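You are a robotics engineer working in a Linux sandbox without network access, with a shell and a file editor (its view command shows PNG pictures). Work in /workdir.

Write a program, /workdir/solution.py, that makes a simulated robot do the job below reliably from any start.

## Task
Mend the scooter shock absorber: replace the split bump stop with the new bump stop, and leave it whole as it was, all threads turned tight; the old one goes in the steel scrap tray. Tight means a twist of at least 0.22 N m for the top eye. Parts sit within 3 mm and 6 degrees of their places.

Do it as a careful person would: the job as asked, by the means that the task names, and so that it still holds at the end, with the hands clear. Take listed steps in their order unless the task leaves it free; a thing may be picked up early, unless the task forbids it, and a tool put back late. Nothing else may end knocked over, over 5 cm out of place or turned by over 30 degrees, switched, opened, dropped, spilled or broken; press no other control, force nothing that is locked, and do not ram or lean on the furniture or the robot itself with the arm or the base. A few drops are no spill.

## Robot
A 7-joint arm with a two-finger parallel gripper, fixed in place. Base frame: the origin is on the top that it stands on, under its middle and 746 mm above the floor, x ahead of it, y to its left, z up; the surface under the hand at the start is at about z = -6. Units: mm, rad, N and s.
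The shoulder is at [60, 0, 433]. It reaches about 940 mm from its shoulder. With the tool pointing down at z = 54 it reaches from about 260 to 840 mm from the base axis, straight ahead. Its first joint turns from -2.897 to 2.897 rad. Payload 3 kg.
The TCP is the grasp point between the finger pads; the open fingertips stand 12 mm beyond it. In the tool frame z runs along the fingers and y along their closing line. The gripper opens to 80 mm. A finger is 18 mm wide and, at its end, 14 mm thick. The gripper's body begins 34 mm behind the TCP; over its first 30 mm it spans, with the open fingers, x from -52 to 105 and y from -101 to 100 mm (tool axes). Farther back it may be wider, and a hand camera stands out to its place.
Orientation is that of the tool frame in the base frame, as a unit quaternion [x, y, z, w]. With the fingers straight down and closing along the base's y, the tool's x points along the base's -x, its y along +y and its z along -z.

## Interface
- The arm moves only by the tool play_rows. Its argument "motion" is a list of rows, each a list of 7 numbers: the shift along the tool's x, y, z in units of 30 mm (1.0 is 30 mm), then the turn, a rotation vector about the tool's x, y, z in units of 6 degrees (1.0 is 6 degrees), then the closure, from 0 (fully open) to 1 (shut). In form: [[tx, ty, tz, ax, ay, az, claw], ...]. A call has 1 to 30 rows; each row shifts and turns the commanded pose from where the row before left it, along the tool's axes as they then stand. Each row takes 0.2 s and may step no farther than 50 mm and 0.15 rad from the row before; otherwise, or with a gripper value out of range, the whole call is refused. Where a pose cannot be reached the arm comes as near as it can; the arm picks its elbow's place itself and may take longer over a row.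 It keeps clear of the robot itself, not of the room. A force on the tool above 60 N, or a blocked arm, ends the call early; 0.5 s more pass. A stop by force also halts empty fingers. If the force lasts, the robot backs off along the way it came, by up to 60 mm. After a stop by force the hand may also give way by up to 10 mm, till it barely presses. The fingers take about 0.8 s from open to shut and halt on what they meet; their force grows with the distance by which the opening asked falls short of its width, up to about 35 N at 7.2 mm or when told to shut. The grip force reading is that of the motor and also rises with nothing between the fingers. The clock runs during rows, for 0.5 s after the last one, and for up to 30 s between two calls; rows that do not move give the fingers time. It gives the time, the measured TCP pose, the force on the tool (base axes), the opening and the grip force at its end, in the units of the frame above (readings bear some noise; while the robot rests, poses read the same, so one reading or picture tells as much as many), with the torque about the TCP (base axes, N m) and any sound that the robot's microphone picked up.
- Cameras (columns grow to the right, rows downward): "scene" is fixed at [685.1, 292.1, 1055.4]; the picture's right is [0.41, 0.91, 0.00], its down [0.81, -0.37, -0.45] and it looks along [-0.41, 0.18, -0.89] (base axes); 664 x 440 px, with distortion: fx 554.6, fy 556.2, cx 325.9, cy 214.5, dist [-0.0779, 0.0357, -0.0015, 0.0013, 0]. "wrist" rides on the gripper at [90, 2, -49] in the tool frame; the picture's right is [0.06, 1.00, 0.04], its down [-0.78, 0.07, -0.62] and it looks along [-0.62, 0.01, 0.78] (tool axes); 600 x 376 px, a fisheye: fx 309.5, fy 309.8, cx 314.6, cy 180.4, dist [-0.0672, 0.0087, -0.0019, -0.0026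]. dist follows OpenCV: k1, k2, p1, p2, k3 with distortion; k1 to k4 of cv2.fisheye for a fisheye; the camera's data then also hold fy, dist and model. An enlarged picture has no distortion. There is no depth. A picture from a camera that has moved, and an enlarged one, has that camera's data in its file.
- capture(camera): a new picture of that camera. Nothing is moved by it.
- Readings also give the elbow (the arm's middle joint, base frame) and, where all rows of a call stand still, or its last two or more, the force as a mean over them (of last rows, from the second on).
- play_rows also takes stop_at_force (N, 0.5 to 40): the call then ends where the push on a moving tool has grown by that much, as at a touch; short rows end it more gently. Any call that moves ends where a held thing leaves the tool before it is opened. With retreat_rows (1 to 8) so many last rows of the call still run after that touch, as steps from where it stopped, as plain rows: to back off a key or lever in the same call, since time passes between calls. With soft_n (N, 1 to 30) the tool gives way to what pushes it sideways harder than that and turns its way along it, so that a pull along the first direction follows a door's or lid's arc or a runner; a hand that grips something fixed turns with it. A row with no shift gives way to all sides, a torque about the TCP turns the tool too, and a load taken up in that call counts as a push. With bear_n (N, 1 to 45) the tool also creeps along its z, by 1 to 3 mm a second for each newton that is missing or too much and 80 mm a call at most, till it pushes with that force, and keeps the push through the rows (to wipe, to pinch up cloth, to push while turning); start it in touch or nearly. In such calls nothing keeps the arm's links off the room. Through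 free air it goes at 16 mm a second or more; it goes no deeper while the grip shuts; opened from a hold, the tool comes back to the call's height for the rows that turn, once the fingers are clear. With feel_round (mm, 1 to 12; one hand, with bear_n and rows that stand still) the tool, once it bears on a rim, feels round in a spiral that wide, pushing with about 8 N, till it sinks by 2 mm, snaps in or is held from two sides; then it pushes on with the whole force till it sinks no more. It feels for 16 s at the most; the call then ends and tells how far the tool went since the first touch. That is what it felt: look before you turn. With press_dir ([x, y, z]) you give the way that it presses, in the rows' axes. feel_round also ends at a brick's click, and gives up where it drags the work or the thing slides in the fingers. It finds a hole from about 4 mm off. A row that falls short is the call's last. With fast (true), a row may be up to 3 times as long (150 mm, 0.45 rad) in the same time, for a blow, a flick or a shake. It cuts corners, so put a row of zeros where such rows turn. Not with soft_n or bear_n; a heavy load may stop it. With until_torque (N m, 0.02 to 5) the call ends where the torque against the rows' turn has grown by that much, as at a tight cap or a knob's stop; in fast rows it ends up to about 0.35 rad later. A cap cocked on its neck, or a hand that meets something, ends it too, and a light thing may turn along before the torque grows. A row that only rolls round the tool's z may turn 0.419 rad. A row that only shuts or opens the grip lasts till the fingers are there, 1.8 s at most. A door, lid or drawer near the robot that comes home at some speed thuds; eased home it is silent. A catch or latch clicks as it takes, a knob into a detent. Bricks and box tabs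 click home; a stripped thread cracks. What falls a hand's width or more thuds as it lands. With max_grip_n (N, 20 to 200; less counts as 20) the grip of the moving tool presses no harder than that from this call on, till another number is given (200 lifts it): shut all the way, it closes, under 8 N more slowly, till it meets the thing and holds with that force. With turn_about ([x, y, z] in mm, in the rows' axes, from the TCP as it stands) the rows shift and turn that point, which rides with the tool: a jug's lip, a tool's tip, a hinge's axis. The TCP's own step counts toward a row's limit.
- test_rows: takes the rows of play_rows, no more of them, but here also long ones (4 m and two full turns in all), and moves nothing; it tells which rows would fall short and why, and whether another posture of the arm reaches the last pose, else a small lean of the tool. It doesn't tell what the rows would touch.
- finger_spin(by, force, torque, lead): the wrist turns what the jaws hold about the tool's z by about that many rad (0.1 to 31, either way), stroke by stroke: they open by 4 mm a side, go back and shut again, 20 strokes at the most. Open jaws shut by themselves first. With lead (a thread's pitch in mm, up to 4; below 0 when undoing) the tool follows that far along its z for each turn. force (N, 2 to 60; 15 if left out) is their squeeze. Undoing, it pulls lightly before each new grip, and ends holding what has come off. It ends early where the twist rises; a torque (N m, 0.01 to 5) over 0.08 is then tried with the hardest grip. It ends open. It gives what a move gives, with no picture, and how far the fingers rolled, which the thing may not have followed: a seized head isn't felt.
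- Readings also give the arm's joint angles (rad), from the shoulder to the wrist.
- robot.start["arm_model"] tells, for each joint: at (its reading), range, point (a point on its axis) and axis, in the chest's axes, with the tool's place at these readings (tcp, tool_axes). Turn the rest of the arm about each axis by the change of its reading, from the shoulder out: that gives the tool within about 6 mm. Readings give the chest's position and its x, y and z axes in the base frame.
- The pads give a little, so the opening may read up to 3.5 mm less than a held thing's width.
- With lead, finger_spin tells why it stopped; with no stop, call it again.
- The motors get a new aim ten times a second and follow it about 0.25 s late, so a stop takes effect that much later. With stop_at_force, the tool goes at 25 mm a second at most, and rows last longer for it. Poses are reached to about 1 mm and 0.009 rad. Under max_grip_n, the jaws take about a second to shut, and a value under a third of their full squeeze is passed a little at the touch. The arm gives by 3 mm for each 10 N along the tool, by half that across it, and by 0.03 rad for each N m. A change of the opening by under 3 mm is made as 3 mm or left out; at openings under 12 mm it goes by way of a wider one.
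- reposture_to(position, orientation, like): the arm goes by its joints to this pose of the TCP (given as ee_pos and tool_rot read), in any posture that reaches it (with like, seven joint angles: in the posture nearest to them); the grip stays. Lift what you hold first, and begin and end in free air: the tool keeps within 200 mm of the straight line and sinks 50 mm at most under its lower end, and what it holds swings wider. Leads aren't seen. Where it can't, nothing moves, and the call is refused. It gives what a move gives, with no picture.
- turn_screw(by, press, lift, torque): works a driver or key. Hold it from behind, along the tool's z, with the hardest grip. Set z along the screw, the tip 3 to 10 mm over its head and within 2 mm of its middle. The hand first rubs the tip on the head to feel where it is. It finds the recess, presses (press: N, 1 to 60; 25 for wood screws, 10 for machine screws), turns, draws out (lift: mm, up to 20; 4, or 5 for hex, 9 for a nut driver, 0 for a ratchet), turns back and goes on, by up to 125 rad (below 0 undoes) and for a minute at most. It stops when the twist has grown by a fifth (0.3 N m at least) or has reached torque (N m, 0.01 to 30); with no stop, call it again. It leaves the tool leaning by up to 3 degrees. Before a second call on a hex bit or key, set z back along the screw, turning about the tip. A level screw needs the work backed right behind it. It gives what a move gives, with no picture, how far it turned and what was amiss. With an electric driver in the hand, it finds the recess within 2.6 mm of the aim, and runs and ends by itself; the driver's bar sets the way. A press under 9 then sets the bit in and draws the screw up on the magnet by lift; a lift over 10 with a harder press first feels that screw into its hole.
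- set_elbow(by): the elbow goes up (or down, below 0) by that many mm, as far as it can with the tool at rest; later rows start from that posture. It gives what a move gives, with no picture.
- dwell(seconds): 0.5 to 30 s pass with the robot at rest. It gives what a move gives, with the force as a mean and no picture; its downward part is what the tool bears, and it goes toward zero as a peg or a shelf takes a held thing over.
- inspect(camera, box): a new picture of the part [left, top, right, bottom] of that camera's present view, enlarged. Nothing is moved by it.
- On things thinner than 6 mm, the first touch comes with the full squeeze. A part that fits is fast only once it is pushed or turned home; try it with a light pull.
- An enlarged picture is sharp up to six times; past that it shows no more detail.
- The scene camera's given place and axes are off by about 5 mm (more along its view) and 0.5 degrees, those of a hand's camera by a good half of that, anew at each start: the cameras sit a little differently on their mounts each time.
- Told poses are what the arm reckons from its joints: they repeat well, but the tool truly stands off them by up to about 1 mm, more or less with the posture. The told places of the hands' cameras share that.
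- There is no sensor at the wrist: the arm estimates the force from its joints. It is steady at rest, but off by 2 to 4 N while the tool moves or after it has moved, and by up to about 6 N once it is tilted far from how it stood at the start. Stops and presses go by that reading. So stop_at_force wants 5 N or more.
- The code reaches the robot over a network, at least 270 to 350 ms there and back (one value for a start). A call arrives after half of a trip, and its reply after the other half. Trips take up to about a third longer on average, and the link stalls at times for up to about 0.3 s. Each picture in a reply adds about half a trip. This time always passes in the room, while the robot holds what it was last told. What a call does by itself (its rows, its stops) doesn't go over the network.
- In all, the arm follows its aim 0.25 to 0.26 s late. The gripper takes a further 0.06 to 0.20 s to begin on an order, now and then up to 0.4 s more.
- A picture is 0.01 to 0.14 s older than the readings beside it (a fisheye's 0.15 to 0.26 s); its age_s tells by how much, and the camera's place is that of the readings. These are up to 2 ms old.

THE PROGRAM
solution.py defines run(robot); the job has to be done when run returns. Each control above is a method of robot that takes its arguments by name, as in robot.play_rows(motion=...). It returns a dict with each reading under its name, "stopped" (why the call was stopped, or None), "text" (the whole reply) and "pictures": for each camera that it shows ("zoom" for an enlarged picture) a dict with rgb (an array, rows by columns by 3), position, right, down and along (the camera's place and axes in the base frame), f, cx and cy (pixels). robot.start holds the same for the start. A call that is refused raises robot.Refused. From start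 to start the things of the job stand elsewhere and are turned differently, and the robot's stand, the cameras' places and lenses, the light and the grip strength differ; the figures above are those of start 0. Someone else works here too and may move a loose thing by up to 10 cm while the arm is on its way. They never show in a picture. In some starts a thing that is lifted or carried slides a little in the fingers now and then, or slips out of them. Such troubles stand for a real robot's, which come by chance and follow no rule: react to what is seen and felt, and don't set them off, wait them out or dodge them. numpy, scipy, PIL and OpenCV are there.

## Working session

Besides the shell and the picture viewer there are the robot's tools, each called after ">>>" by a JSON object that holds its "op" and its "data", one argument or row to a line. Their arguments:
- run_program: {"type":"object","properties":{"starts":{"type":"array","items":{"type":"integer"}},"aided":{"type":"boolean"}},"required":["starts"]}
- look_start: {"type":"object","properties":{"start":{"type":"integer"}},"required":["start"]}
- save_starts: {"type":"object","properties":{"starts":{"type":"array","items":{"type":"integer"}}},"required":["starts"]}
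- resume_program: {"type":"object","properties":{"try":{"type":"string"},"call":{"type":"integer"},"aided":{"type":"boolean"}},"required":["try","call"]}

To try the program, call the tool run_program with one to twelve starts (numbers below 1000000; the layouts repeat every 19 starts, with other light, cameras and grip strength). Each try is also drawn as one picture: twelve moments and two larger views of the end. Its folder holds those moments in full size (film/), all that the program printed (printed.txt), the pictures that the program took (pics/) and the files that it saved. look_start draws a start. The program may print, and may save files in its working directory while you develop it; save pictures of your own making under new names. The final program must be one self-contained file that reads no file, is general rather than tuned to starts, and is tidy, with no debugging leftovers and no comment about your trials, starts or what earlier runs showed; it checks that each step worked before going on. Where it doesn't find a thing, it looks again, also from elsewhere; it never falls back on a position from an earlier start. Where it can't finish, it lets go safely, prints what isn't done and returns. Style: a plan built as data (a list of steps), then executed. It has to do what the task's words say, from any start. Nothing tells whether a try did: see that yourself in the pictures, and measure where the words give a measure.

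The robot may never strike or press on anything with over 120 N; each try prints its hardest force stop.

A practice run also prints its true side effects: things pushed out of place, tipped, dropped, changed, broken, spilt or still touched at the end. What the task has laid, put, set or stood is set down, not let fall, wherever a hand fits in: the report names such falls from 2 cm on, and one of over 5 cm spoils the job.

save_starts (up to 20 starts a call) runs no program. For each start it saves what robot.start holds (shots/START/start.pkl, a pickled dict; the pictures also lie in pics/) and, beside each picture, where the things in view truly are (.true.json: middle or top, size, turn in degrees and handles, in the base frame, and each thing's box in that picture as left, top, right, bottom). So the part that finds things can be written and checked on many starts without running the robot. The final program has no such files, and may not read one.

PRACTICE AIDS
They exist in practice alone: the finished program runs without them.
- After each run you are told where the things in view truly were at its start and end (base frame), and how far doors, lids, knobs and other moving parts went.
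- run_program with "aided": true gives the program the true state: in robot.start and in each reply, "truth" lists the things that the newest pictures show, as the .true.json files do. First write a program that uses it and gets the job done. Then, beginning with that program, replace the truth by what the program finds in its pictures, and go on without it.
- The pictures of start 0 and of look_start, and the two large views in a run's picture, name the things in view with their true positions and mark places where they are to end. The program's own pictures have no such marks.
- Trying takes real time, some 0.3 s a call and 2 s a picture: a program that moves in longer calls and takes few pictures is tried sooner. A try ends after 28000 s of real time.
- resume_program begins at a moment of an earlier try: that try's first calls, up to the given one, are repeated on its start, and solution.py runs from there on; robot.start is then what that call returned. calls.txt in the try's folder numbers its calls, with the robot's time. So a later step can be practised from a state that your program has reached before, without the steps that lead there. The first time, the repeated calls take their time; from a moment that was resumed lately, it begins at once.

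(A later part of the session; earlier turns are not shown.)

```bash
cd /workdir && cat src/vision.py
```

```text
BLUE = ((220, 310), (5, 60))
RED = ((-15, 52), (22, 120))
BROWN = ((15, 85), (6, 45))
YELLOW = ((62, 115), (20, 120))
GREY = ((0, 360), (0, 10))


class View:
    """A picture with its camera; `mount` corrects the camera's place and turn in its own axes."""

    def __init__(self, picture, mount=np.zeros(6)):
        axes = np.column_stack([picture["right"], picture["down"], picture["along"]])
        self.axes = Rotation.from_matrix(axes).as_matrix()
        self.position = picture["position"] + self.axes @ mount[:3]
        self.axes = self.axes @ turn(mount[3:])
        self.focal = np.array([picture["f"], picture.get("fy", picture["f"])])
        self.centre = np.array([picture["cx"], picture["cy"]])
        self.lens, self.dist = picture.get("model"), picture.get("dist")
        self.size = np.array(picture["rgb"].shape[1::-1])
        lab = cv2.cvtColor(np.asarray(picture["rgb"], np.float32) / 255.0, cv2.COLOR_RGB2Lab)
        self.lab = cv2.GaussianBlur(lab, (0, 0), 0.8)
        greys = self.lab[(np.linalg.norm(self.lab[..., 1:], axis=2) < 17) & (self.lab[..., 0] > 30)]
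        if len(greys):
            cast = np.median(greys, axis=0)
            unclipped = np.clip((100.0 - self.lab[..., :1]) / 5.0, 0.0, 1.0)
            self.lab[..., 1:] -= cast[1:] * unclipped * (self.lab[..., :1] + 16) / (cast[0] + 16)

    def coloured(self, colour):
        """The pixels whose hue and chroma lie in a colour's ranges."""
        (first, last), (least, most) = colour
        chroma, hue = cv2.cartToPolar(self.lab[..., 1].copy(), self.lab[..., 2].copy(), angleInDegrees=True)
        return ((hue - first) % 360 <= last - first) & (chroma >= least) & (chroma < most)

    @cached_property
    def bare(self):
        """The pixels of the bare table: the largest smooth grey patch."""
        light = cv2.GaussianBlur(self.lab[..., 0], (0, 0), 0.8)
        smooth = (np.hypot(*np.gradient(light)) < 1.5) & (light > 15) & self.coloured(GREY)
        patches, _ = ndimage.label(ndimage.binary_opening(smooth, iterations=2))
        return patches == np.bincount(patches.ravel(), minlength=2)[1:].argmax() + 1

    def local(self, points):
        return (points - self.position) @ self.axes

    def pixels(self, local):
        """Pixels of points given in the camera's axes."""
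        flat, depth = local[..., :2], local[..., 2:]
        side = np.linalg.norm(flat, axis=-1, keepdims=True) + 1e-9
        if self.lens == "fisheye":
            angle = np.arctan2(side, depth)
            bend = np.polyval([*self.dist[::-1], 1.0], np.minimum(angle, 1.2) ** 2)
            return self.centre + self.focal * flat / side * angle * bend
        flat = flat / np.maximum(depth, 0.2 * side)
        if self.dist is not None:
            k1, k2, p1, p2, k3 = self.dist
            r2 = np.minimum((flat ** 2).sum(axis=-1, keepdims=True), 1.2)
            skew = np.array([p2, p1])
            flat = flat * (np.polyval([k3, k2, k1, 1.0], r2) + 2 * (flat @ skew)[..., None]) + r2 * skew
        return self.centre + self.focal * flat

    def project(self, points):
        return self.pixels(self.local(points))

    def ray(self, pixel):
        """The direction in the room that a pixel shows."""
        slope = (pixel - self.centre) / self.focal
        for _ in range(12):
            angle = np.linalg.norm(slope) + 1e-9
            ray = np.r_[slope, angle / np.tan(angle) if self.lens == "fisheye" else 1.0]
            slope = slope + (pixel - self.pixels(ray)) / self.focal
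        return self.axes @ unit(ray)

    def shows(self, pixels, margin=3.0):
        inside = np.all((pixels > margin) & (pixels < self.size - 1 - margin), axis=-1)
        if self.lens == "fisheye":
            inside &= np.linalg.norm(pixels - self.centre, axis=-1) < 0.97 * self.focal[0] - margin
        return inside

    def density(self, point):
        """Pixels to the millimetre at a point."""
        across = unit(np.cross(point - self.position, self.axes[:, 1]))
        return float(np.linalg.norm(self.project(point + across) - self.project(point)))

    def read(self, image, points):
        """Values of a map of this picture at points in the room; NaN where they are out of view."""
        pixels = self.project(points)
        col, row = np.moveaxis(np.clip(np.rint(pixels), 0, self.size - 1).astype(int), -1, 0)
        values = image[row, col].astype(float)
        values[~self.shows(pixels)] = np.nan
        return values

    def covered(self, bodies):
        """The pixels that bodies take up."""
        mask = np.zeros(self.size[::-1], np.uint8)
        for body in bodies:
            for solid in body.solids:
                local = self.local(body.place(solid.points))
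                local = local[local[:, 2] > 5.0]
                if len(local):
                    cv2.fillConvexPoly(mask, cv2.convexHull(np.rint(self.pixels(local)).astype(np.int32)), 1)
        return mask > 0


class Solid:
    """A convex prism or cone: its faces, and samples of the edges that a picture may show."""

    def __init__(self, radius, bottom, top, sides=48, flare=1.0, stretch=1.0, bore=None, sunk=0.0, flanks=True):
        spokes = heading((np.arange(sides) + 0.5) * 2 * np.pi / sides) * [1.0, stretch, 1.0]
        low = spokes * radius + UP * bottom
        high = spokes * radius * flare + UP * top
        walls = unit(np.cross(np.roll(low, -1, axis=0) - low, high - low))
        rims = [(low, -UP, walls), (high, UP, walls)]
        if bore:
            rims += [(spokes * bore + UP * (bottom + sunk), -UP, -UP), (spokes * bore + UP * (top - sunk), UP, UP)]
        rounded = sides > 8
        lines = [(rim, np.roll(rim, -1, axis=0), one, other, 0.0, 1 if rounded else 40 // sides)
                 for rim, one, other in rims]
        if flanks:
            count = int(np.clip(6 * (top - bottom) / radius, 1, 16))
            lines.append((low, high, walls, np.roll(walls, 1, axis=0), float(rounded), count))
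        edges = np.concatenate([
            np.stack(np.broadcast_arrays(start + (end - start) * (i + 0.5) / count, unit(end - start),
                                         one, other, smooth), axis=1)
            for start, end, one, other, smooth, count in lines for i in range(count)])
        self.points, self.tangents, self.faces = edges[:, 0], edges[:, 1], edges[:, 2:4]
        self.smooth = edges[:, 4, 0] > 0
        self.normals = np.vstack([walls, -UP, UP])
        self.offsets = np.r_[(walls * low).sum(axis=1), -bottom, top]

    def moved(self, shift, rot=np.eye(3)):
        solid = copy(self)
        solid.points, solid.tangents = self.points @ rot.T + shift, self.tangents @ rot.T
        solid.faces, solid.normals = self.faces @ rot.T, self.normals @ rot.T
        solid.offsets = self.offsets + solid.normals @ shift
        return solid

    def facing(self, eye):
        front = np.einsum("nfk,nk->nf", self.faces, eye - self.points) > 0
        return np.where(self.smooth, front[:, 0] != front[:, 1], front.any(axis=1))

    def hides(self, points, eye, margin):
        """Whether the sight lines from the points to the eye pass through this solid."""
        rate = unit(eye - points) @ self.normals.T + 1e-9
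        reach = (self.offsets + margin - points @ self.normals.T) / rate
        enter = np.where(rate < 0, reach, 0.0).max(axis=1)
        return enter + 0.5 < np.where(rate > 0, reach, np.inf).min(axis=1)


def block(length, breadth, bottom, top, at=np.zeros(3), **shape):
    return Solid(length / np.sqrt(2.0), bottom, top, sides=4, stretch=breadth / length, **shape).moved(at)


class Body:
    """Solids at a place, with a turn and a size."""

    def __init__(self, solids, pos, rot=np.eye(3), scale=1.0):
        self.solids, self.pos, self.rot, self.scale = solids, np.array(pos, float), rot, scale

    @property
    def axis(self):
        return self.rot[:, 2]

    @cached_property
    def hull(self):
        return self.place(np.vstack([solid.points for solid in self.solids]))

    @property
    def middle(self):
        return (self.hull.min(axis=0) + self.hull.max(axis=0)) / 2

    @property
    def bottom(self):
        return self.hull[:, 2].min()

    @property
    def top(self):
        return self.hull[:, 2].max()

    def place(self, points):
        return self.pos + self.scale * np.asarray(points) @ self.rot.T

    def own(self, points):
        return (points - self.pos) @ np.linalg.inv(self.rot).T / self.scale

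    def moved(self, shift=np.zeros(3), rot=np.eye(3), about=np.zeros(3)):
        return Body(self.solids, about + rot @ (self.pos - about) + shift, rot @ self.rot, self.scale)

    def depth(self, points):
        """About how deep points lie inside the body; negative outside."""
        own = self.own(points)
        return self.scale * np.max([(s.offsets - own @ s.normals.T).min(axis=-1) for s in self.solids], axis=0)

    def gap(self, other):
        return -max(self.depth(other.hull).max(), other.depth(self.hull).max())

    def hides(self, points, eye, margin=1.0):
        return np.any([solid.hides(self.own(points), self.own(eye), margin) for solid in self.solids], axis=0)

    def outline(self, eye, screens=()):
        """Edge samples and their directions, in the body's own axes, that are seen from `eye`."""
        points, tangents = [], []
        for solid in self.solids:
            seen = np.flatnonzero(solid.facing(self.own(eye)))
            for other in self.solids:
                if other is not solid:
                    seen = seen[~other.hides(solid.points[seen], self.own(eye), -0.05)]
            for screen in screens:
                seen = seen[~screen.hides(self.place(solid.points[seen]), eye)]
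            points.append(solid.points[seen])
            tangents.append(solid.tangents[seen])
        return np.vstack(points), np.vstack(tangents)


def drawn(view, body, screens=()):
    """A body's visible edge samples with their pixels and their normals in the picture."""
    points, tangents = body.outline(view.position, screens)
    pixels = view.project(body.place(points))
    along = unit(view.project(body.place(points + 0.05 * tangents)) - pixels)
    return points, pixels, along[:, ::-1] * [1.0, -1.0]


def nearest_edges(view, pixels, normals, reach):
    """For each pixel, the offset of the likeliest edge along its normal and how distinct that is."""
    offsets = np.arange(-np.ceil(reach) - 2, np.ceil(reach) + 3)
    along = normals[:, ::-1] * [1.0, -1.0]
    profile = 0.0
    for aside in (-3.0, -1.5, 0.0, 1.5, 3.0):
        grid = (pixels + along * aside)[:, None] + normals[:, None] * offsets[:, None]
        profile = profile + cv2.remap(view.lab, grid.astype(np.float32), None, cv2.INTER_LINEAR,
                                      borderMode=cv2.BORDER_REPLICATE) / 5.0
    slope = np.linalg.norm(profile[:, 2:] - profile[:, :-2], axis=2) / 2.0
    before, here, after = slope[:, :-2], slope[:, 1:-1], slope[:, 2:]
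    distinct = np.where((here >= before) & (here > after), here ** 2 / (here ** 2 + 1.0), 0.0)
    best = (np.arange(len(pixels)), (distinct * np.exp(-(offsets[2:-2] / reach) ** 2)).argmax(axis=1))
    fraction = (after - before)[best] / np.maximum(2 * (2 * here - before - after)[best], 1e-6)
    return offsets[2:-2][best[1]] + np.clip(fraction, -0.5, 0.5), distinct[best]


def support(view, body, screens=(), tolerance=0.5):
    """The share of a body's edges that the picture shows where they should be."""
    _, pixels, normals = drawn(view, body, screens)
    shown = view.shows(pixels)
    if shown.sum() < max(12, 0.4 * len(shown)):
        return 0.0
    reach = max(1.5, tolerance * view.density(body.middle))
    offset, distinct = nearest_edges(view, pixels[shown], normals[shown], reach)
    return float(np.mean((np.abs(offset) < reach) * np.clip(2 * distinct - 0.4, 0, 1)))


def snap(views, body, spread, slack=1.0, frame=np.eye(3), screens=()):
    """Pulls a body's edges onto those of the pictures.

    `spread` tells how far its shift and turn (in the axes `frame`), its size and the camera's
    mount may be off. Returns the fitted body and the change of the mount.
    """
    spread = np.r_[spread, np.zeros(13 - len(spread))]
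    free = np.flatnonzero(spread)
    change = np.zeros(13)

    def changed(by):
        return Body(body.solids, body.pos + frame @ by[:3], turn(frame @ by[3:6]) @ body.rot,
                    body.scale * (1 + by[6]))

    def seen(view, points, by):
        return view.pixels((view.local(changed(by).place(points)) - by[7:10]) @ turn(by[10:]))

    for reach in slack * np.array([2.0, 1.5, 1.0, 0.6, 0.4, 0.4]):
        rows, wants = [np.eye(len(free))], [-change[free] / spread[free]]
        for view in views:
            points, pixels, normals = drawn(view, changed(change), screens)
            shown = view.shows(pixels)
            if not shown.any():
                continue
            points, normals = points[shown], normals[shown]
            pixels = seen(view, points, change)
            span = max(2.0, reach * view.density(body.middle))
            offset, distinct = nearest_edges(view, pixels, normals, span)
            weight = np.sqrt(distinct / (1 + (2 * offset / span) ** 2)) / span
            slopes = [((seen(view, points, change + 0.01 * spread * np.eye(13)[i]) - pixels) * normals).sum(axis=1)
                      for i in free]
            rows.append(100 * np.column_stack(slopes) * weight[:, None])
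            wants.append(offset * weight)
        change[free] += spread[free] * np.linalg.lstsq(np.vstack(rows), np.concatenate(wants), rcond=None)[0]
    return changed(change), change[7:]


def slide(view, guesses, radius, cell=0.8, screens=()):
    """Slides each guessed body's outline over the picture; returns the scores and where the middles end."""
    density = view.density(guesses[0].middle)
    zoom = min(1.0, 1.0 / (cell * density))
    lab = cv2.resize(view.lab, None, fx=zoom, fy=zoom, interpolation=cv2.INTER_AREA)
    gx, gy = (cv2.Sobel(lab, cv2.CV_32F, *order, scale=0.125) for order in ((1, 0), (0, 1)))
    slopes = [np.linalg.norm(gx * np.cos(a) + gy * np.sin(a), axis=2) for a in np.arange(12) * np.pi / 12]
    span = int(radius * density * zoom) + 1
    maps = []
    for i, slope in enumerate(slopes):
        edge = np.maximum(slope - 2 * slopes[i - 6] - 0.3, 0.0).astype(np.float32)
        maps.append(np.pad(cv2.GaussianBlur(edge / (edge + 1.5), (0, 0), 0.7), span))
    scores, middles = [], []
    for body in guesses:
        _, pixels, normals = drawn(view, body, screens)
        shown = view.shows(pixels, 1.0 / zoom)
        bins = np.rint(bearing(normals.T) * 12 / np.pi).astype(int) % 12
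        score = np.zeros((2 * span + 1, 2 * span + 1), np.float32)
        for (col, row), i in zip(((pixels[shown] + 0.5) * zoom).astype(int), bins[shown]):
            score += maps[i][row:row + 2 * span + 1, col:col + 2 * span + 1]
        best = np.array(np.unravel_index(score.argmax(), score.shape))[::-1]
        scores.append(score.max() / max(shown.sum(), 0.7 * len(shown), 30))
        middles.append(view.project(body.middle) + (best - span) / zoom)
    return np.array(scores), np.array(middles)


def tint(view, body, colour, screens=()):
    """The share of a body's picture that has this colour."""
    core = body.middle + 0.88 * (body.hull - body.middle)
    for screen in screens:
        core = core[~screen.hides(core, view.position)]
    values = view.read(view.coloured(colour), core)
    return np.sum(values == 1) / max(np.isfinite(values).sum(), 1)


def recognise(view, thing, guesses, radius, spread, screens, frame=np.eye(3), doubts=0.0):
    """The thing's body as the picture shows it within `radius` of one of the guesses, or None."""
    scores, middles = slide(view, guesses, radius, 0.8 * thing.slack, screens)
    ways, doubts = frame * spread[:3], np.broadcast_to(doubts, len(guesses))
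    best, best_score = None, 0.0
    for i in np.argsort(scores * (doubts - 1.0))[:5]:
        body = guesses[i]
        for _ in range(3):
            pixel = view.project(body.middle)
            slopes = 100 * (view.project(body.middle + 0.01 * ways.T) - pixel).T
            body = body.moved(ways @ np.linalg.lstsq(slopes, middles[i] - pixel, rcond=None)[0])
        body, _ = snap([view], body, spread, thing.slack, frame, screens)
        share = support(view, body, screens, 0.5 * thing.slack)
        score = share * (1.0 - doubts[i])
        if share > thing.least_support and score > best_score and tint(view, body, thing.colour, screens) > 0.5:
            best, best_score = body, score
    return best


def triangulate(views, guesses, radius, screens=()):
    """The guess that fits all the views best, moved to where their sight lines meet."""
    slides = [slide(view, guesses, radius, 1.2, screens) for view in views]
    best = np.sum([scores for scores, _ in slides], axis=0).argmax()
    rays = [view.ray(middles[best]) for view, (_, middles) in zip(views, slides)]
    across = [np.eye(3) - np.outer(ray, ray) for ray in rays]
    middle = np.linalg.solve(sum(across), sum(a @ view.position for a, view in zip(across, views)))
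    return guesses[best].moved(middle - guesses[best].middle)
```

```bash
cd /workdir && cat src/things.py src/bench.py
```

```text
@dataclass(frozen=True, eq=False)
class Thing:
    """A loose thing at its nominal size, with its foot at the origin."""

    name: str
    colour: tuple
    solids: list
    height: float
    width: float = 0.0
    waist: float = 0.0          # the height at which it is gripped
    seat: float = 0.0           # the height of its foot in the absorber
    squeeze: float = 30.0
    reversible: bool = True     # alike at both ends
    other_rests: tuple = ()     # turns that lay it on its other faces
    soft: bool = False          # squashed by the grip
    slack: float = 1.0          # how roughly its shape is known
    least_support: float = 0.55     # the share of its edges that a picture must show


ON_SIDE = turn(LEFT * np.pi / 2)
ON_FACE = turn(AHEAD * np.pi / 2)
STOP_CORE = Solid(11.2, 0.0, 18.0, bore=5.45, sunk=1.1, flanks=False)

EYE = Thing("top eye", YELLOW,
            [Solid(12.4, 0.0, 14.7, sides=6), Solid(14.95, -9.1, 9.1).moved(UP * 31.7, ON_FACE),
             Solid(8.3, -10.0, 10.0, flanks=False).moved(UP * 31.7, ON_FACE)],
            47.0, width=20.0, waist=31.7, seat=157.0, squeeze=200.0, reversible=False,
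            other_rests=(turn(AHEAD * 1.62), turn(LEFT * 1.5)))
PLATE = Thing("top plate", GREY, [Solid(24.0, 0.1, 8.6), Solid(5.5, 0.0, 11.2, flanks=False)],
              11.5, width=48.0, waist=4.5, seat=145.5, reversible=False,
              other_rests=(ON_SIDE, turn(LEFT * np.pi)), least_support=0.72)
SPRING = Thing("coil spring", RED, [Solid(21.9, 0.1, 76.0, bore=16.85)],
               76.0, width=44.0, waist=62.0, seat=69.5, other_rests=(ON_SIDE,))
SLEEVE = Thing("dust sleeve", GREY, [Solid(16.0, 0.6, 67.4), Solid(13.9, 0.1, 67.9, flanks=False)],
               68.0, width=32.0, waist=56.0, seat=69.5, squeeze=20.0, other_rests=(ON_SIDE,), least_support=0.65)
RING = Thing("steel stop ring", GREY, [Solid(12.2, 0.5, 9.5), Solid(6.7, 0.0, 10.0, flanks=False)],
             10.0, width=24.0, waist=5.0, seat=123.0, other_rests=(ON_SIDE,), least_support=0.72)
OLD_STOP = Thing("split bump stop", BROWN, [STOP_CORE, Solid(12.2, 1.4, 16.6)],
                 18.0, width=24.0, waist=13.0, seat=105.0, squeeze=20.0, other_rests=(ON_SIDE,), soft=True)
NEW_STOP = Thing("new bump stop", YELLOW,
                 [STOP_CORE, Solid(12.2, 1.4, 5.0), Solid(12.2, 7.6, 10.4), Solid(12.2, 13.0, 16.6)],
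                 18.0, width=24.0, waist=13.0, seat=105.0, squeeze=20.0, other_rests=(ON_SIDE,), soft=True)
TRAY = Thing("scrap tray", GREY, [block(112.0, 86.0, 0.0, 23.0, flare=1.1, flanks=False)], 23.0,
             slack=2.5, least_support=0.62)
STACK = (OLD_STOP, RING, SLEEVE, SPRING, PLATE, EYE)

ROD_TIP = 172.8
PITCH = 1.3
TIGHTENING_TORQUE = 0.5     # N m: the 0.22 asked for, plus what the arm's own friction may add to the reading
BASE_SOLIDS = [block(79.9, 70.1, 1.9, 4.5, flanks=False), block(124.1, 23.9, 1.6, 1.9, flanks=False)]
STRUT_SOLIDS = [block(125.0, 24.0, -9.0, 5.5), block(80.0, 70.0, -9.0, 6.0), block(36.0, 44.0, 0.0, 45.0),
                Solid(26.0, 45.0, 60.0), Solid(22.5, 60.0, 69.5), Solid(11.8, 69.5, 105.0)]
ROD_SOLIDS = [Solid(5.2, 105.0, ROD_TIP, sides=12)]
TRAY_WALLS = [wall for side in (-1, 1) for wall in (block(128.0, 10.0, 0.0, 24.0, at=LEFT * 45.0 * side),
                                                    block(10.0, 100.0, 0.0, 24.0, at=AHEAD * 59.0 * side))]
LEAFLET_SLOPE = 0.95
LEAFLET_SOLIDS = [block(480.0, 360.0, -120.0, 0.0, at=LEFT * 180.0)]
STAND = Body([block(420.0, 400.0, -20.0, 105.0)], [-50.0, 0.0, 0.0])


@cache
def finger_solids(opening):
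    return [solid for side in (-LEFT, LEFT) for solid in (
        block(18.0, 14.0, -8.0, FINGERTIP, at=side * (opening / 2 + 7.0)),
        block(22.0, 26.0, -PALM, -8.0, at=side * (opening / 2 + 15.0)))]


def hand_solids(lens):
    """The gripper's body, its camera and the wrist, in the tool's axes."""
    return [block(34.0, 202.0, -70.0, -PALM), block(52.0, 202.0, -105.0, -70.0),
            block(28.0, 34.0, -82.0, -44.0, at=-AHEAD * 38.0),
            block(40.0, 32.0, -20.0, 20.0, at=lens + [7.0, 0.0, -10.0]),
            block(80.0, 24.0, -88.0, -68.0, at=AHEAD * 55.0),
            Solid(52.0, -170.0, -105.0, sides=8), Solid(125.0, -290.0, -170.0, sides=8)]


CELL = 4.0
YAWS = np.arange(24) * np.pi / 12


def level_grid(middle, reach):
    steps = np.arange(-reach, reach + 1.0, CELL)
    return middle + steps[:, None, None] * AHEAD + steps[:, None] * LEFT


def spot_absorber(views):
    """Where the views show a blue base under a red spring under a golden eye, or None."""
    cells = level_grid(np.zeros(3), 900.0).reshape(-1, 3)
    ring = heading(YAWS[::2])
    marks = ((BLUE, ring * 30.0), (RED, np.vstack([ring * 17.0 + UP * z for z in (60.0, 85.0, 110.0)])),
             (YELLOW, np.vstack([ring * 7.0 + UP * z for z in (170.0, 185.0)])))
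    cells = cells[np.any([view.read(view.coloured(YELLOW), cells + UP * 180.0) == 1 for view in views], axis=0)]
    score = np.zeros(len(cells))
    for view in views:
        shares = [np.mean(view.read(view.coloured(colour), cells[:, None] + points) == 1, axis=1)
                  for colour, points in marks]
        score += np.cbrt(np.prod(shares, axis=0))
    return cells[score > 0.9 * score.max()].mean(axis=0) if np.any(score > 0.35) else None


def measure_absorber(pictures, rough):
    """Fits the whole absorber to pictures from all round it; returns its base, its eye and the camera's mount."""
    views = [View(picture) for picture in pictures]
    column = [Body([Solid(28.0, 45.0, 160.0)], rough.pos, rough.rot, rough.scale)]
    base = triangulate(views, [rough], 14.0, column)
    eye = triangulate(views, [Body(EYE.solids, base.place(UP * EYE.seat * size), turn(UP * yaw), base.scale * size)
                              for yaw in YAWS / 2 for size in (0.96, 1.0, 1.04)], 16.0)
    whole = Body(BASE_SOLIDS, at_height(eye.pos, base.pos[2]), base.rot, (eye.pos[2] - base.pos[2]) / EYE.seat)
    eye, mount = Body(EYE.solids, eye.pos, eye.rot, whole.scale), np.zeros(6)
    spread = [3.0, 3.0, 6.0, 0.002, 0.002, 0.03, 0.03, 3.0, 3.0, 4.0, 0.005, 0.005, 0.005]
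    for slack in (2.5, 1.0):
        on_top = eye.moved(-whole.pos).moved(rot=whole.rot.T)
        solids = (BASE_SOLIDS + [PLATE.solids[0].moved(UP * PLATE.seat)]
                  + [solid.moved(UP * on_top.pos[2] / whole.scale, on_top.rot) for solid in EYE.solids])
        column = [Body([Solid(25.0, 45.0, 60.0), Solid(22.0, 60.0, PLATE.seat)], whole.pos, whole.rot, whole.scale)]
        whole, change = snap(views, Body(solids, whole.pos, whole.rot, whole.scale), spread, slack, screens=column)
        mount += change
        views = [View(picture, mount) for picture in pictures]
        eye, _ = snap(views, Body(EYE.solids, whole.place(UP * EYE.seat), eye.rot, whole.scale), [0, 0, 1, 0, 0, 0.1])
    if np.mean([support(view, eye) for view in views]) < 0.6:
        raise Failed("the absorber could not be measured")
    return Body(BASE_SOLIDS, whole.pos, whole.rot, whole.scale), eye, mount


class Bench:
    """What is known of the table and of the things on it."""

    def __init__(self, base, eye, views):
        self.base, self.level, self.scale = base, base.pos[2], base.scale
        self.tip = base.place(UP * ROD_TIP)
        self.strut = Body(STRUT_SOLIDS, base.pos, base.rot, base.scale)
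        self.rod = Body(ROD_SOLIDS, base.pos, base.rot, base.scale)
        self.things = {part: self.seated(part) for part in STACK} | {EYE: eye}
        self.cells = level_grid(base.pos, 560.0)
        self.free = np.any([view.read(view.bare, self.cells) == 1 for view in views], axis=0)
        self.table = ndimage.binary_fill_holes(ndimage.binary_closing(self.free, iterations=15))
        self.leaflet = self.find_leaflet(views)

    def find_leaflet(self, views):
        """The sloping board that faces the absorber: paper with bare table before it and at its ends."""
        paper = np.any([view.read(view.coloured(GREY) & (view.lab[..., 0] > np.median(view.lab[view.bare, 0])),
                                  self.cells) == 1 for view in views], axis=0) & ~self.free
        found = []
        for yaw in np.radians(np.arange(0.0, 360.0, 2.0)):
            along, back, _ = np.moveaxis(level_grid(np.zeros(3), 300.0) @ turn(UP * yaw), -1, 0)
            along, behind = np.abs(along), (back > 0) & (back < 60)
            zones = ((paper, behind & (along < 205)), (self.free, behind & (along > 225) & (along < 270)),
                     (self.free, (back <= 0) & (back > -30) & (along < 205)))
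            face, ends, front = (cv2.filter2D(np.float32(mask), -1, zone / zone.sum(), borderType=cv2.BORDER_CONSTANT)
                                 for mask, zone in zones)
            absorber = (self.base.pos - self.cells) @ turn(UP * yaw)
            faces_it = (np.abs(absorber[..., 0]) < 180.0) & (np.abs(absorber[..., 1] + 170.0) < 110.0)
            score = face * front * np.abs(ends) ** 0.08 * faces_it
            found.append((score.max(), yaw, score.argmax()))
        score, yaw, cell = max(found)
        if score < 0.4:
            raise Failed("the leaflet was not seen")
        return Body(LEAFLET_SOLIDS, self.cells.reshape(-1, 3)[cell], turn(UP * yaw) @ turn(AHEAD * LEAFLET_SLOPE))

    def seated(self, part):
        return Body(part.solids, self.base.place(UP * part.seat), self.base.rot, self.scale)

    def on_rod(self, body):
        return apart(body.middle, self.tip) < 15.0 and body.bottom > self.level + 50.0

    def is_seated(self, part):
        body = self.things[part]
        return self.on_rod(body) and body.axis[2] > 0.996 and body.pos[2] < self.seated(part).pos[2] + 2.2

    def in_tray(self, part):
        return self.things[TRAY].depth(self.things[part].middle) > 0.0

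    def summit(self):
        return max([self.tip[2]] + [body.top for body in self.things.values()])

    def obstacles(self, but=None, absorber=True):
        bodies = [Body(TRAY_WALLS, body.pos, body.rot, body.scale) if thing is TRAY else body
                  for thing, body in self.things.items() if thing is not but and (absorber or not self.on_rod(body))]
        return bodies + [self.leaflet, STAND] + [self.strut, self.rod] * absorber

    def rests(self, thing, point):
        """The ways in which a thing can lie at a point of the table or of the absorber's base."""
        bodies = []
        ground = self.base.top if self.base.depth(at_height(point, self.level + 3.0)) > 0.0 else self.level
        for rest in (np.eye(3), *thing.other_rests):
            all_round = thing not in (EYE, TRAY) and abs(rest[2, 2]) > 0.9
            for yaw in YAWS[:1] if all_round else YAWS / 2 if thing.reversible else YAWS:
                body = Body(thing.solids, point, turn(UP * yaw) @ rest, 1.0 if thing is TRAY else self.scale)
                sunk = body.pos[2] if rest[2, 2] > 0.9 else body.bottom
                bodies.append(body.moved(at_height(point - body.middle, ground - sunk)))
        return bodies

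    def strangers(self, view, thing, hand):
        """Where a wide view shows something unknown that could be the thing, the likeliest first."""
        known = view.covered(self.obstacles(but=thing) + [hand])
        shown = view.coloured(thing.colour) & ~view.bare & ~ndimage.binary_dilation(known, iterations=2)
        size = 110.0 if thing is TRAY else np.sqrt(thing.width * max(thing.width, thing.height))
        patches = view.read(shown, self.cells + UP * min(size, thing.height) / 2) == 1
        patches = ndimage.binary_fill_holes(patches & self.table)
        share = ndimage.gaussian_filter(np.float32(patches), 0.4 * size / CELL)
        peaks = (share == ndimage.maximum_filter(share, 9)) & (share > 0.25)
        return self.cells[peaks][np.argsort(-share[peaks])]

    def parking_spots(self, shoulder, spare):
        """Free spots with room for the hand and some to spare, those near the absorber and in the open first."""
        good = ndimage.distance_transform_edt(self.free) * CELL > 55.0
        good &= ndimage.distance_transform_edt(self.table) * CELL > 75.0
        good &= (apart(self.cells, self.tip) > 145.0 + spare) & (np.abs(apart(self.cells, shoulder) - 530.0) < 190.0)
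        spots = self.cells[good]
        for thing, body in self.things.items():
            spots = spots[apart(spots, body.middle) > {TRAY: 125.0, NEW_STOP: 125.0}.get(thing, 92.0) + spare]
        costs = apart(spots, self.tip) + sum(3.0 * np.maximum(wall.depth(spots) + 140.0, 0.0)
                                             for wall in (self.leaflet, STAND))
        spots = spots[np.argsort(costs)]
        while len(spots):
            yield spots[0]
            spots = spots[apart(spots, spots[0]) > 40.0]
```

```bash
cd /workdir && sed -n 1,330p src/mechanic.py
```

```text
LOOKOUT_Z = 400.0
LOOKOUT_LEAN = 0.5
LOOKOUTS = [(150.0, 0.0, 0.0), (-60.0, -100.0, 0.0), (0.0, 0.0, -1.5)]     # outward, aside, twist
MORE_LOOKOUTS = [(60.0, -260.0, -0.8), (60.0, 260.0, 0.8), (0.0, 0.0, 1.5), (-40.0, 0.0, 3.0)]
LEANS = (0.0, -0.2, -0.4, 0.25, 0.5, 0.7, 0.8, np.pi / 2)


class Option(NamedTuple):
    """A pose of the hand that would serve."""

    cost: float
    pos: np.ndarray
    rot: np.ndarray
    opening: float
    body: Body = None       # the part that it takes
    square: bool = True     # whether the part can be stood upright


class Mechanic:
    """The steps of the job. Each looks how things stand first, so that it can be repeated after a mishap."""

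    def __init__(self, robot):
        self.robot, self.arm = robot, Arm(robot)
        self.first_view, self.first_pose = View(robot.start["pictures"]["wrist"]), (self.arm.pos, self.arm.rot)
        self.hand_solids = hand_solids((self.first_view.position - self.arm.pos) @ self.arm.rot)
        self.mount = np.zeros(6)
        self.bench = None
        self.part = self.held = None    # the part in the fingers, and its body in the tool's axes
        self.free_run = 0.0             # how far the eye turns on its thread, at least, before it is tight
        self.chosen = self.first_pose   # the pose chosen last
        self.unlucky = []               # chosen poses at which a step failed

    # Looking

    def capture(self, camera="wrist"):
        return self.robot.capture(camera=camera)["pictures"][camera]

    def enlarge(self, point, radius):
        """An enlarged picture of what lies round a point, from the wrist camera."""
        view, (pos, rot) = self.first_view, self.first_pose
        point = pos + rot @ self.arm.rot.T @ (point - self.arm.pos)
        half = np.clip(radius * view.density(point), 45, view.size[1] // 2 - 1)
        middle = np.clip(view.project(point), half, view.size - half)
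        box = np.r_[middle - half, middle + half].astype(int).tolist()
        return self.robot.inspect(camera="wrist", box=box)["pictures"]["zoom"]

    def view_of(self, body, margin):
        radius = np.linalg.norm(body.hull - body.middle, axis=1).max() + margin
        return View(self.enlarge(body.middle, radius), self.mount)

    def hand(self, pos, rot, opening):
        return Body(finger_solids(round(opening)) + self.hand_solids, pos, rot)

    def fingers(self):
        return Body(finger_solids(round(self.arm.width)), self.arm.pos, self.arm.rot)

    def lookouts(self, middle, places=LOOKOUTS):
        """Takes the camera from one high place over the table to the next."""
        arm = self.arm
        yaw, distance = arm.rest_yaw(middle), apart(middle, arm.shoulder)
        for outward, aside, twist in places:
            distant = np.clip(distance + outward, 280.0, 580.0)
            pos = at_height(arm.shoulder - turn(UP * yaw) @ [distant, aside, 0.0], LOOKOUT_Z)
            above = at_height(arm.aim_pos, max(LOOKOUT_Z, arm.aim_pos[2]))
            lean = LOOKOUT_LEAN * (twist < 2.0)
            arm.move((above, hand_rot(hand_yaw(arm.aim_rot), lean)), (pos, hand_rot(yaw + twist, lean)), rest=2)
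            if arm.reading["stopped"]:
                raise Failed("the way to a lookout was blocked")
            yield self.capture()

    def find_on_table(self, thing, point):
        guesses = self.bench.rests(thing, point)
        spread = [8.0, 8.0, 1.5 * (thing is not TRAY), 0.0, 0.0, 0.2, 0.03 * (thing is TRAY)]
        return recognise(self.view_of(guesses[0], 25.0), thing, guesses, 20.0, spread, [self.fingers()])

    def find_on_rod(self, part, upside_down):
        bench, seated = self.bench, self.bench.seated(part)
        rots = [turn(UP * yaw) for yaw in YAWS / 2] if part is EYE else [turn(LEFT * np.pi * upside_down)]
        lifts = np.arange(0.0, bench.tip[2] - seated.pos[2], 8.0 if part is EYE else 3.0)
        guesses = [seated.moved(UP * lift, rot, seated.middle) for lift in lifts for rot in rots]
        return recognise(self.view_of(seated.moved(UP * 8.0), 18.0), part, guesses, 4.0,
                         [0.5, 0.5, 4.0, 0.02, 0.02, 0.2], [bench.rod, self.fingers()])

    def find_in_hand(self):
        """Measures how the part lies in the fingers, in which it may have slid."""
        pos, rot, strain = self.arm.pos, self.arm.rot, np.ones(3)
        if self.part.soft:
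            strain[1] = (self.arm.width + 0.5) / (self.part.width * self.bench.scale)
        expected = self.held.moved(pos, rot * strain)
        waist = expected.place(UP * self.part.waist)
        tilts = np.arange(-8, 9) * 0.06
        guesses = [expected.moved(rot=turn(rot[:, 1] * tilt), about=waist) for tilt in tilts]
        body = recognise(self.view_of(expected, 14.0), self.part, guesses, 9.0 + 0.15 * self.part.height,
                         [3.0, 0.4, 3.0, 0.01, 0.15, 0.01], [self.fingers()], rot, 0.3 * np.abs(tilts))
        if body is not None:
            self.held = body.moved(-pos).moved(rot=(rot / strain).T)

    def take_stock(self, *wanted):
        """Looks over the table for missing things, and whether the others still lie where they were."""
        bench = self.bench
        unsure = {thing: body.middle for thing, body in bench.things.items() if not bench.on_rod(body)}
        unsure |= {thing: None for thing in wanted if thing not in bench.things}
        for count, picture in enumerate(self.lookouts(bench.tip, LOOKOUTS + MORE_LOOKOUTS), 1):
            view = View(picture, self.mount)
            for thing, last in list(unsure.items()):
                for point in [last] * (last is not None) + list(bench.strangers(view, thing, self.fingers())[:3]):
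                    body = self.find_on_table(thing, point) if view.shows(view.project(point), 10.0) else None
                    if body is not None:
                        bench.things[thing] = body
                        del unsure[thing]
                        break
            missing = [thing.name for thing in wanted if thing not in bench.things]
            if not missing and (not unsure or count >= len(LOOKOUTS)):
                return
        raise Failed(f"the {missing[0]} was not found")

    def check_rod(self, part):
        """Looks whether, and how, a part sits on the rod."""
        bench = self.bench
        last = bench.things.pop(part, bench.seated(part))
        above = at_height(bench.tip, max(bench.tip[2] + 10.0, bench.seated(part).top) + 32.0)
        self.go(above, hand_rot(self.arm.rest_yaw(above)))
        body = self.find_on_rod(part, last.axis[2] < 0.0 and not part.reversible)
        if body is not None:
            bench.things[part] = body.moved(UP * max(0.0, bench.seated(part).bottom - body.bottom))
        return body is not None

    def check_table(self, thing, rot):
        """Looks from close above whether a thing lies where it should, and notes how it lies."""
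        expected = self.bench.things[thing]
        height = (70.0 if thing is TRAY else 45.0) - 100.0 * min(lean_for(rot[2]), 0.0)
        self.go(at_height(expected.middle, expected.top + height), rot)
        body = self.find_on_table(thing, expected.middle)
        if body is None:
            del self.bench.things[thing]
            self.take_stock(thing)
            return False
        self.bench.things[thing] = body
        return np.linalg.norm(body.middle - expected.middle) < 8.0

    # Moving

    def route(self, pos, rot):
        """A way to a pose: up, across with the fingers down and clear of all that stands, and down."""
        start, start_rot = self.arm.aim_pos, self.arm.aim_rot
        if apart(start, pos) < 25.0 and np.linalg.norm(rotvec(rot @ start_rot.T)) < 0.35:
            return [(at_height(pos if pos[2] < start[2] else start, max(pos[2], start[2])), rot), (pos, rot)]
        rots = [start_rot, hand_rot(hand_yaw(start_rot)), hand_rot(hand_yaw(rot)), rot]
        load = [self.hand(np.zeros(3), np.eye(3), 0.0)] + [self.held] * self.arm.holding
        hang = -min(body.moved(rot=each).bottom for body in load for each in rots)
        z = max(self.bench.summit() + hang + 25.0, pos[2])
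        ends = [at_height(start, max(z, start[2]))] * 2 + [at_height(pos, z)] * 2
        return [*zip(ends, rots), (pos, rot)]

    def go(self, pos, rot):
        stopped = self.arm.move(*self.route(pos, rot), speed=28.0 if self.arm.holding else 35.0, rest=2)
        if stopped:
            raise Failed(f"the hand was held up on its way: {stopped}")

    def choose(self, options, obstacles):
        """The cheapest of the options that the hand has room and reach for."""
        arm, bench, queue = self.arm, self.bench, []
        now = arm.twist(arm.aim_pos, hand_yaw(arm.aim_rot))
        for i, (cost, pos, rot, *_) in enumerate(options):
            twist = arm.twist(pos, hand_yaw(rot))
            outward = -rot[:, 2] @ heading(arm.rest_yaw(pos))
            cost += 100.0 * max(0.0, outward - apart(pos, arm.shoulder) / 900.0)
            cost += 60.0 * sum(apart(pos, at) < 50.0 and np.sum(rot * way) > 2.85 for at, way in self.unlucky)
            if abs(twist - arm.MID_TWIST) < 2.7:
                heapq.heappush(queue, (cost + 2.0 * abs(twist) + abs(twist - now), i, False))
        while queue:
            cost, i, has_room = heapq.heappop(queue)
            _, pos, rot, opening, *_ = options[i]
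            if has_room:
                if arm.reaches(*self.route(pos, rot)):
                    self.chosen = pos, rot
                    return options[i]
                continue
            hand = self.hand(pos, rot, opening)
            if hand.bottom > bench.level + 1.0 and hand.gap(bench.rod) > 1.0:
                room = min(hand.gap(body) for body in obstacles)
                if room > -3.0:
                    heapq.heappush(queue, (cost + max(0.0, 14.0 - room) ** 2 / 4 - 40.0 * min(room, 0.0), i, True))
        raise Failed("the hand has no room or no reach there")

    def approach(self, thing, plan):
        """Goes over a thing on the table, planning anew until it is seen to lie where it was; returns the plan."""
        for _ in range(5):
            if self.check_table(thing, plan().rot):
                return plan()
        raise Failed(f"the {thing.name} does not stay where it is")

    # Handling

    def grips(self, part, body):
        """The ways to take a part with the jaws closing level; they close askew only where nothing else fits."""
        bench, options = self.bench, []
        on_rod, standing = bench.on_rod(body), abs(body.axis[2]) > 0.75
        all_round = standing and part is not EYE
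        along = self.arm.rest_yaw(body.pos) if all_round else bearing(body.rot[:, 0] if standing else body.axis)
        ends = [body]
        if part.reversible and not standing:
            ends.append(body.moved(rot=turn(body.rot[:, 1] * np.pi), about=body.place(UP * part.height / 2)))
        floor = max(body.bottom, bench.level) if body.axis[2] > 0.75 else bench.level
        height, waist = part.height * bench.scale, part.waist * bench.scale
        highest = height - waist + FINGERTIP - min(0.45 * height, 9.0)
        under_palm = bench.tip[2] + 4.0 - PALM - bench.seated(part).pos[2] - waist
        for end, offset, lean in product(ends, YAWS, LEANS):
            square = all_round or abs(np.sin(offset)) < 0.1
            if (on_rod and part is EYE and (lean or not square)) or not (square or end is body):
                continue
            rot = hand_rot(along + offset, lean)
            righted = lean_for(end.axis @ rot)
            if square:
                pos, span = end.place(UP * part.waist), np.ptp(body.hull @ rot[:, 1])
                cost = 25.0 * min(abs(righted), 1.9) ** 2 + 100.0 * (abs(righted) > 1.9) + 40.0 * (righted < -1.2)
                cost += 25.0 * (part is EYE and righted > 0.6)
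            else:
                local = (body.hull - body.middle) @ hand_rot(along + offset)
                between = local[np.abs(local[:, 0]) < 12.0, 1]
                pos, span = body.middle + rot[:, 1] * (between.min() + between.max()) / 2, np.ptp(between)
                cost = 130.0 + 60.0 * np.sin(2 * offset) ** 2
            rise = max(0.0, floor + 2.0 + FINGERTIP * np.cos(lean) + 9.0 * abs(np.sin(lean)) - pos[2])
            if square and abs(righted) < 0.6:
                rise = max(rise, min(under_palm, highest))
            options += [Option(cost + 25.0 * lean ** 2 - spare + 8.0 * higher, pos + UP * (rise + higher), rot,
                               min(span + spare, FULL_OPENING), end, square)
                        for spare, higher in product((20.0, 7.0), (0.0, 4.5)) if span < FULL_OPENING - 3.0]
        return options

    def shut_on(self, part):
        """Shuts the jaws; on the fixed eye they close in stages, so as not to strike it."""
        width = part.width * self.bench.scale
        if part is EYE and self.bench.on_rod(self.bench.things[EYE]):
            self.arm.jaws(width + 5.0, width + 1.0)
        self.arm.jaws(0.0, max_grip_n=part.squeeze)
        if self.arm.width < 0.6 * width:
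            raise Failed(f"the jaws missed the {part.name}")
        self.arm.holding = True

    def take(self, part):
        """Takes hold of a part just seen on the rod, or lying on the table; tells whether the grip is square."""
        arm, bench = self.arm, self.bench
        on_rod = bench.on_rod(bench.things[part])

        def plan():
            option = self.choose(self.grips(part, bench.things[part]), bench.obstacles(part, absorber=not on_rod))
            arm.opening = option.opening
            return option

        grip = plan() if on_rod else self.approach(part, plan)
        self.go(at_height(grip.pos, max(bench.tip[2] * on_rod, grip.body.top) + 24.0), grip.rot)
        arm.close_in(grip.pos + UP * 4.0, grip.rot)
        arm.shift(-UP * 4.0, stop_at_force=10)
        self.shut_on(part)
        held = grip.body.moved(-arm.pos).moved(rot=arm.rot.T)
        self.part, self.held = part, held.moved(-LEFT * held.middle[1])
        return grip.square

    def lift(self):
        """Lifts the held part off the rod or the table."""
        arm, bench = self.arm, self.bench
        body = self.held.moved(arm.pos, arm.rot)
        rise = max(bench.tip[2] + 8.0 - body.bottom, 0.0) if bench.on_rod(body) else 15.0
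        bench.things.pop(self.part, None)
        top = arm.aim_pos + UP * rise
        if all(arm.move((top, arm.aim_rot), speed=5.0, stop_at_force=25) for _ in range(3)):
            raise Failed(f"the {self.part.name} does not come free")

    def pose_over(self, point, yaw, lean=None):
        """The hand's pose that stands the held part on a point; one held by its foot goes upside down."""
        if lean is None:
            lean = lean_for(self.held.axis)
            lean = lean if abs(lean) < 1.9 else wrap(lean + np.pi)
        rot = hand_rot(yaw, lean)
        body = self.held.moved(rot=rot)
        return point - at_height(body.pos if body.axis[2] > 0.99 else body.middle, body.bottom), rot

    def set_down(self, pos, rot):
        """Lowers the held part until it touches, lets go and rises."""
        arm = self.arm
        self.go(pos + UP * 10.0, rot)
        if not arm.sink(pos[2] - 9.0, 5, speed=2.0):
            raise Failed(f"the {self.part.name} found nothing to stand on")
        self.let_go()

    def let_go(self):
        arm = self.arm
        body = self.bench.things[self.part] = self.held.moved(arm.pos, arm.rot)
        arm.jaws(arm.width + 16.0)
        arm.move((at_height(arm.aim_pos, max(body.top + 24.0, arm.aim_pos[2])), arm.aim_rot), speed=10.0)

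    def park(self, square=True):
        """Sets the held part down on a free spot of the table, upright where the grip allows it."""
        arm, bench = self.arm, self.bench
        leans = {True: None, False: np.clip(lean_for(arm.aim_rot[2]), -0.4, 0.8)}
        spots = islice(bench.parking_spots(arm.shoulder, 0.0 if square else 45.0), 5)
        place = self.choose([Option(0.3 * apart(spot, bench.tip) - 200.0 * upright,
                                    *self.pose_over(spot + UP * 4.0, yaw, leans[upright]),
                                    arm.width + 20.0, square=upright)
                             for spot, yaw, upright in product(spots, YAWS, {square, False})], bench.obstacles())
        spot = at_height(self.held.moved(place.pos, place.rot).middle, bench.level)
        self.go(place.pos + UP * 25.0, place.rot)
        if square:
            self.find_in_hand()
        self.set_down(*self.pose_over(spot, hand_yaw(place.rot), leans[place.square]))
        self.check_table(self.part, place.rot)

    def put_on_rod(self):
        """Lowers the held part over the rod, to its seat or as far as the hand can follow it."""
        arm, bench, part = self.arm, self.bench, self.part
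        seat = bench.seated(part).pos - UP * 2.0

        def lowest(yaw):
            pos, rot = self.pose_over(seat, yaw)
            while self.hand(pos, rot, FULL_OPENING).gap(bench.rod) < 2.5:
                pos = pos + UP * 0.5
            return pos, rot

        pos, rot = lowest(0.0)
        options = [Option(0.0, seat + spin @ (pos - seat), spin @ rot, arm.width + 16.0)
                   for spin in turn(np.outer(YAWS + arm.rest_yaw(seat), UP))]
        yaw = hand_yaw(self.choose(options, bench.obstacles(absorber=False)).rot)
        for _ in range(3):
            self.go(*self.pose_over(bench.tip + UP * 22.0, yaw))
            self.find_in_hand()
            self.go(*self.pose_over(bench.tip + UP * 20.0, yaw))
            arm.close_in(*self.pose_over(bench.tip + UP * 3.0, yaw))
```

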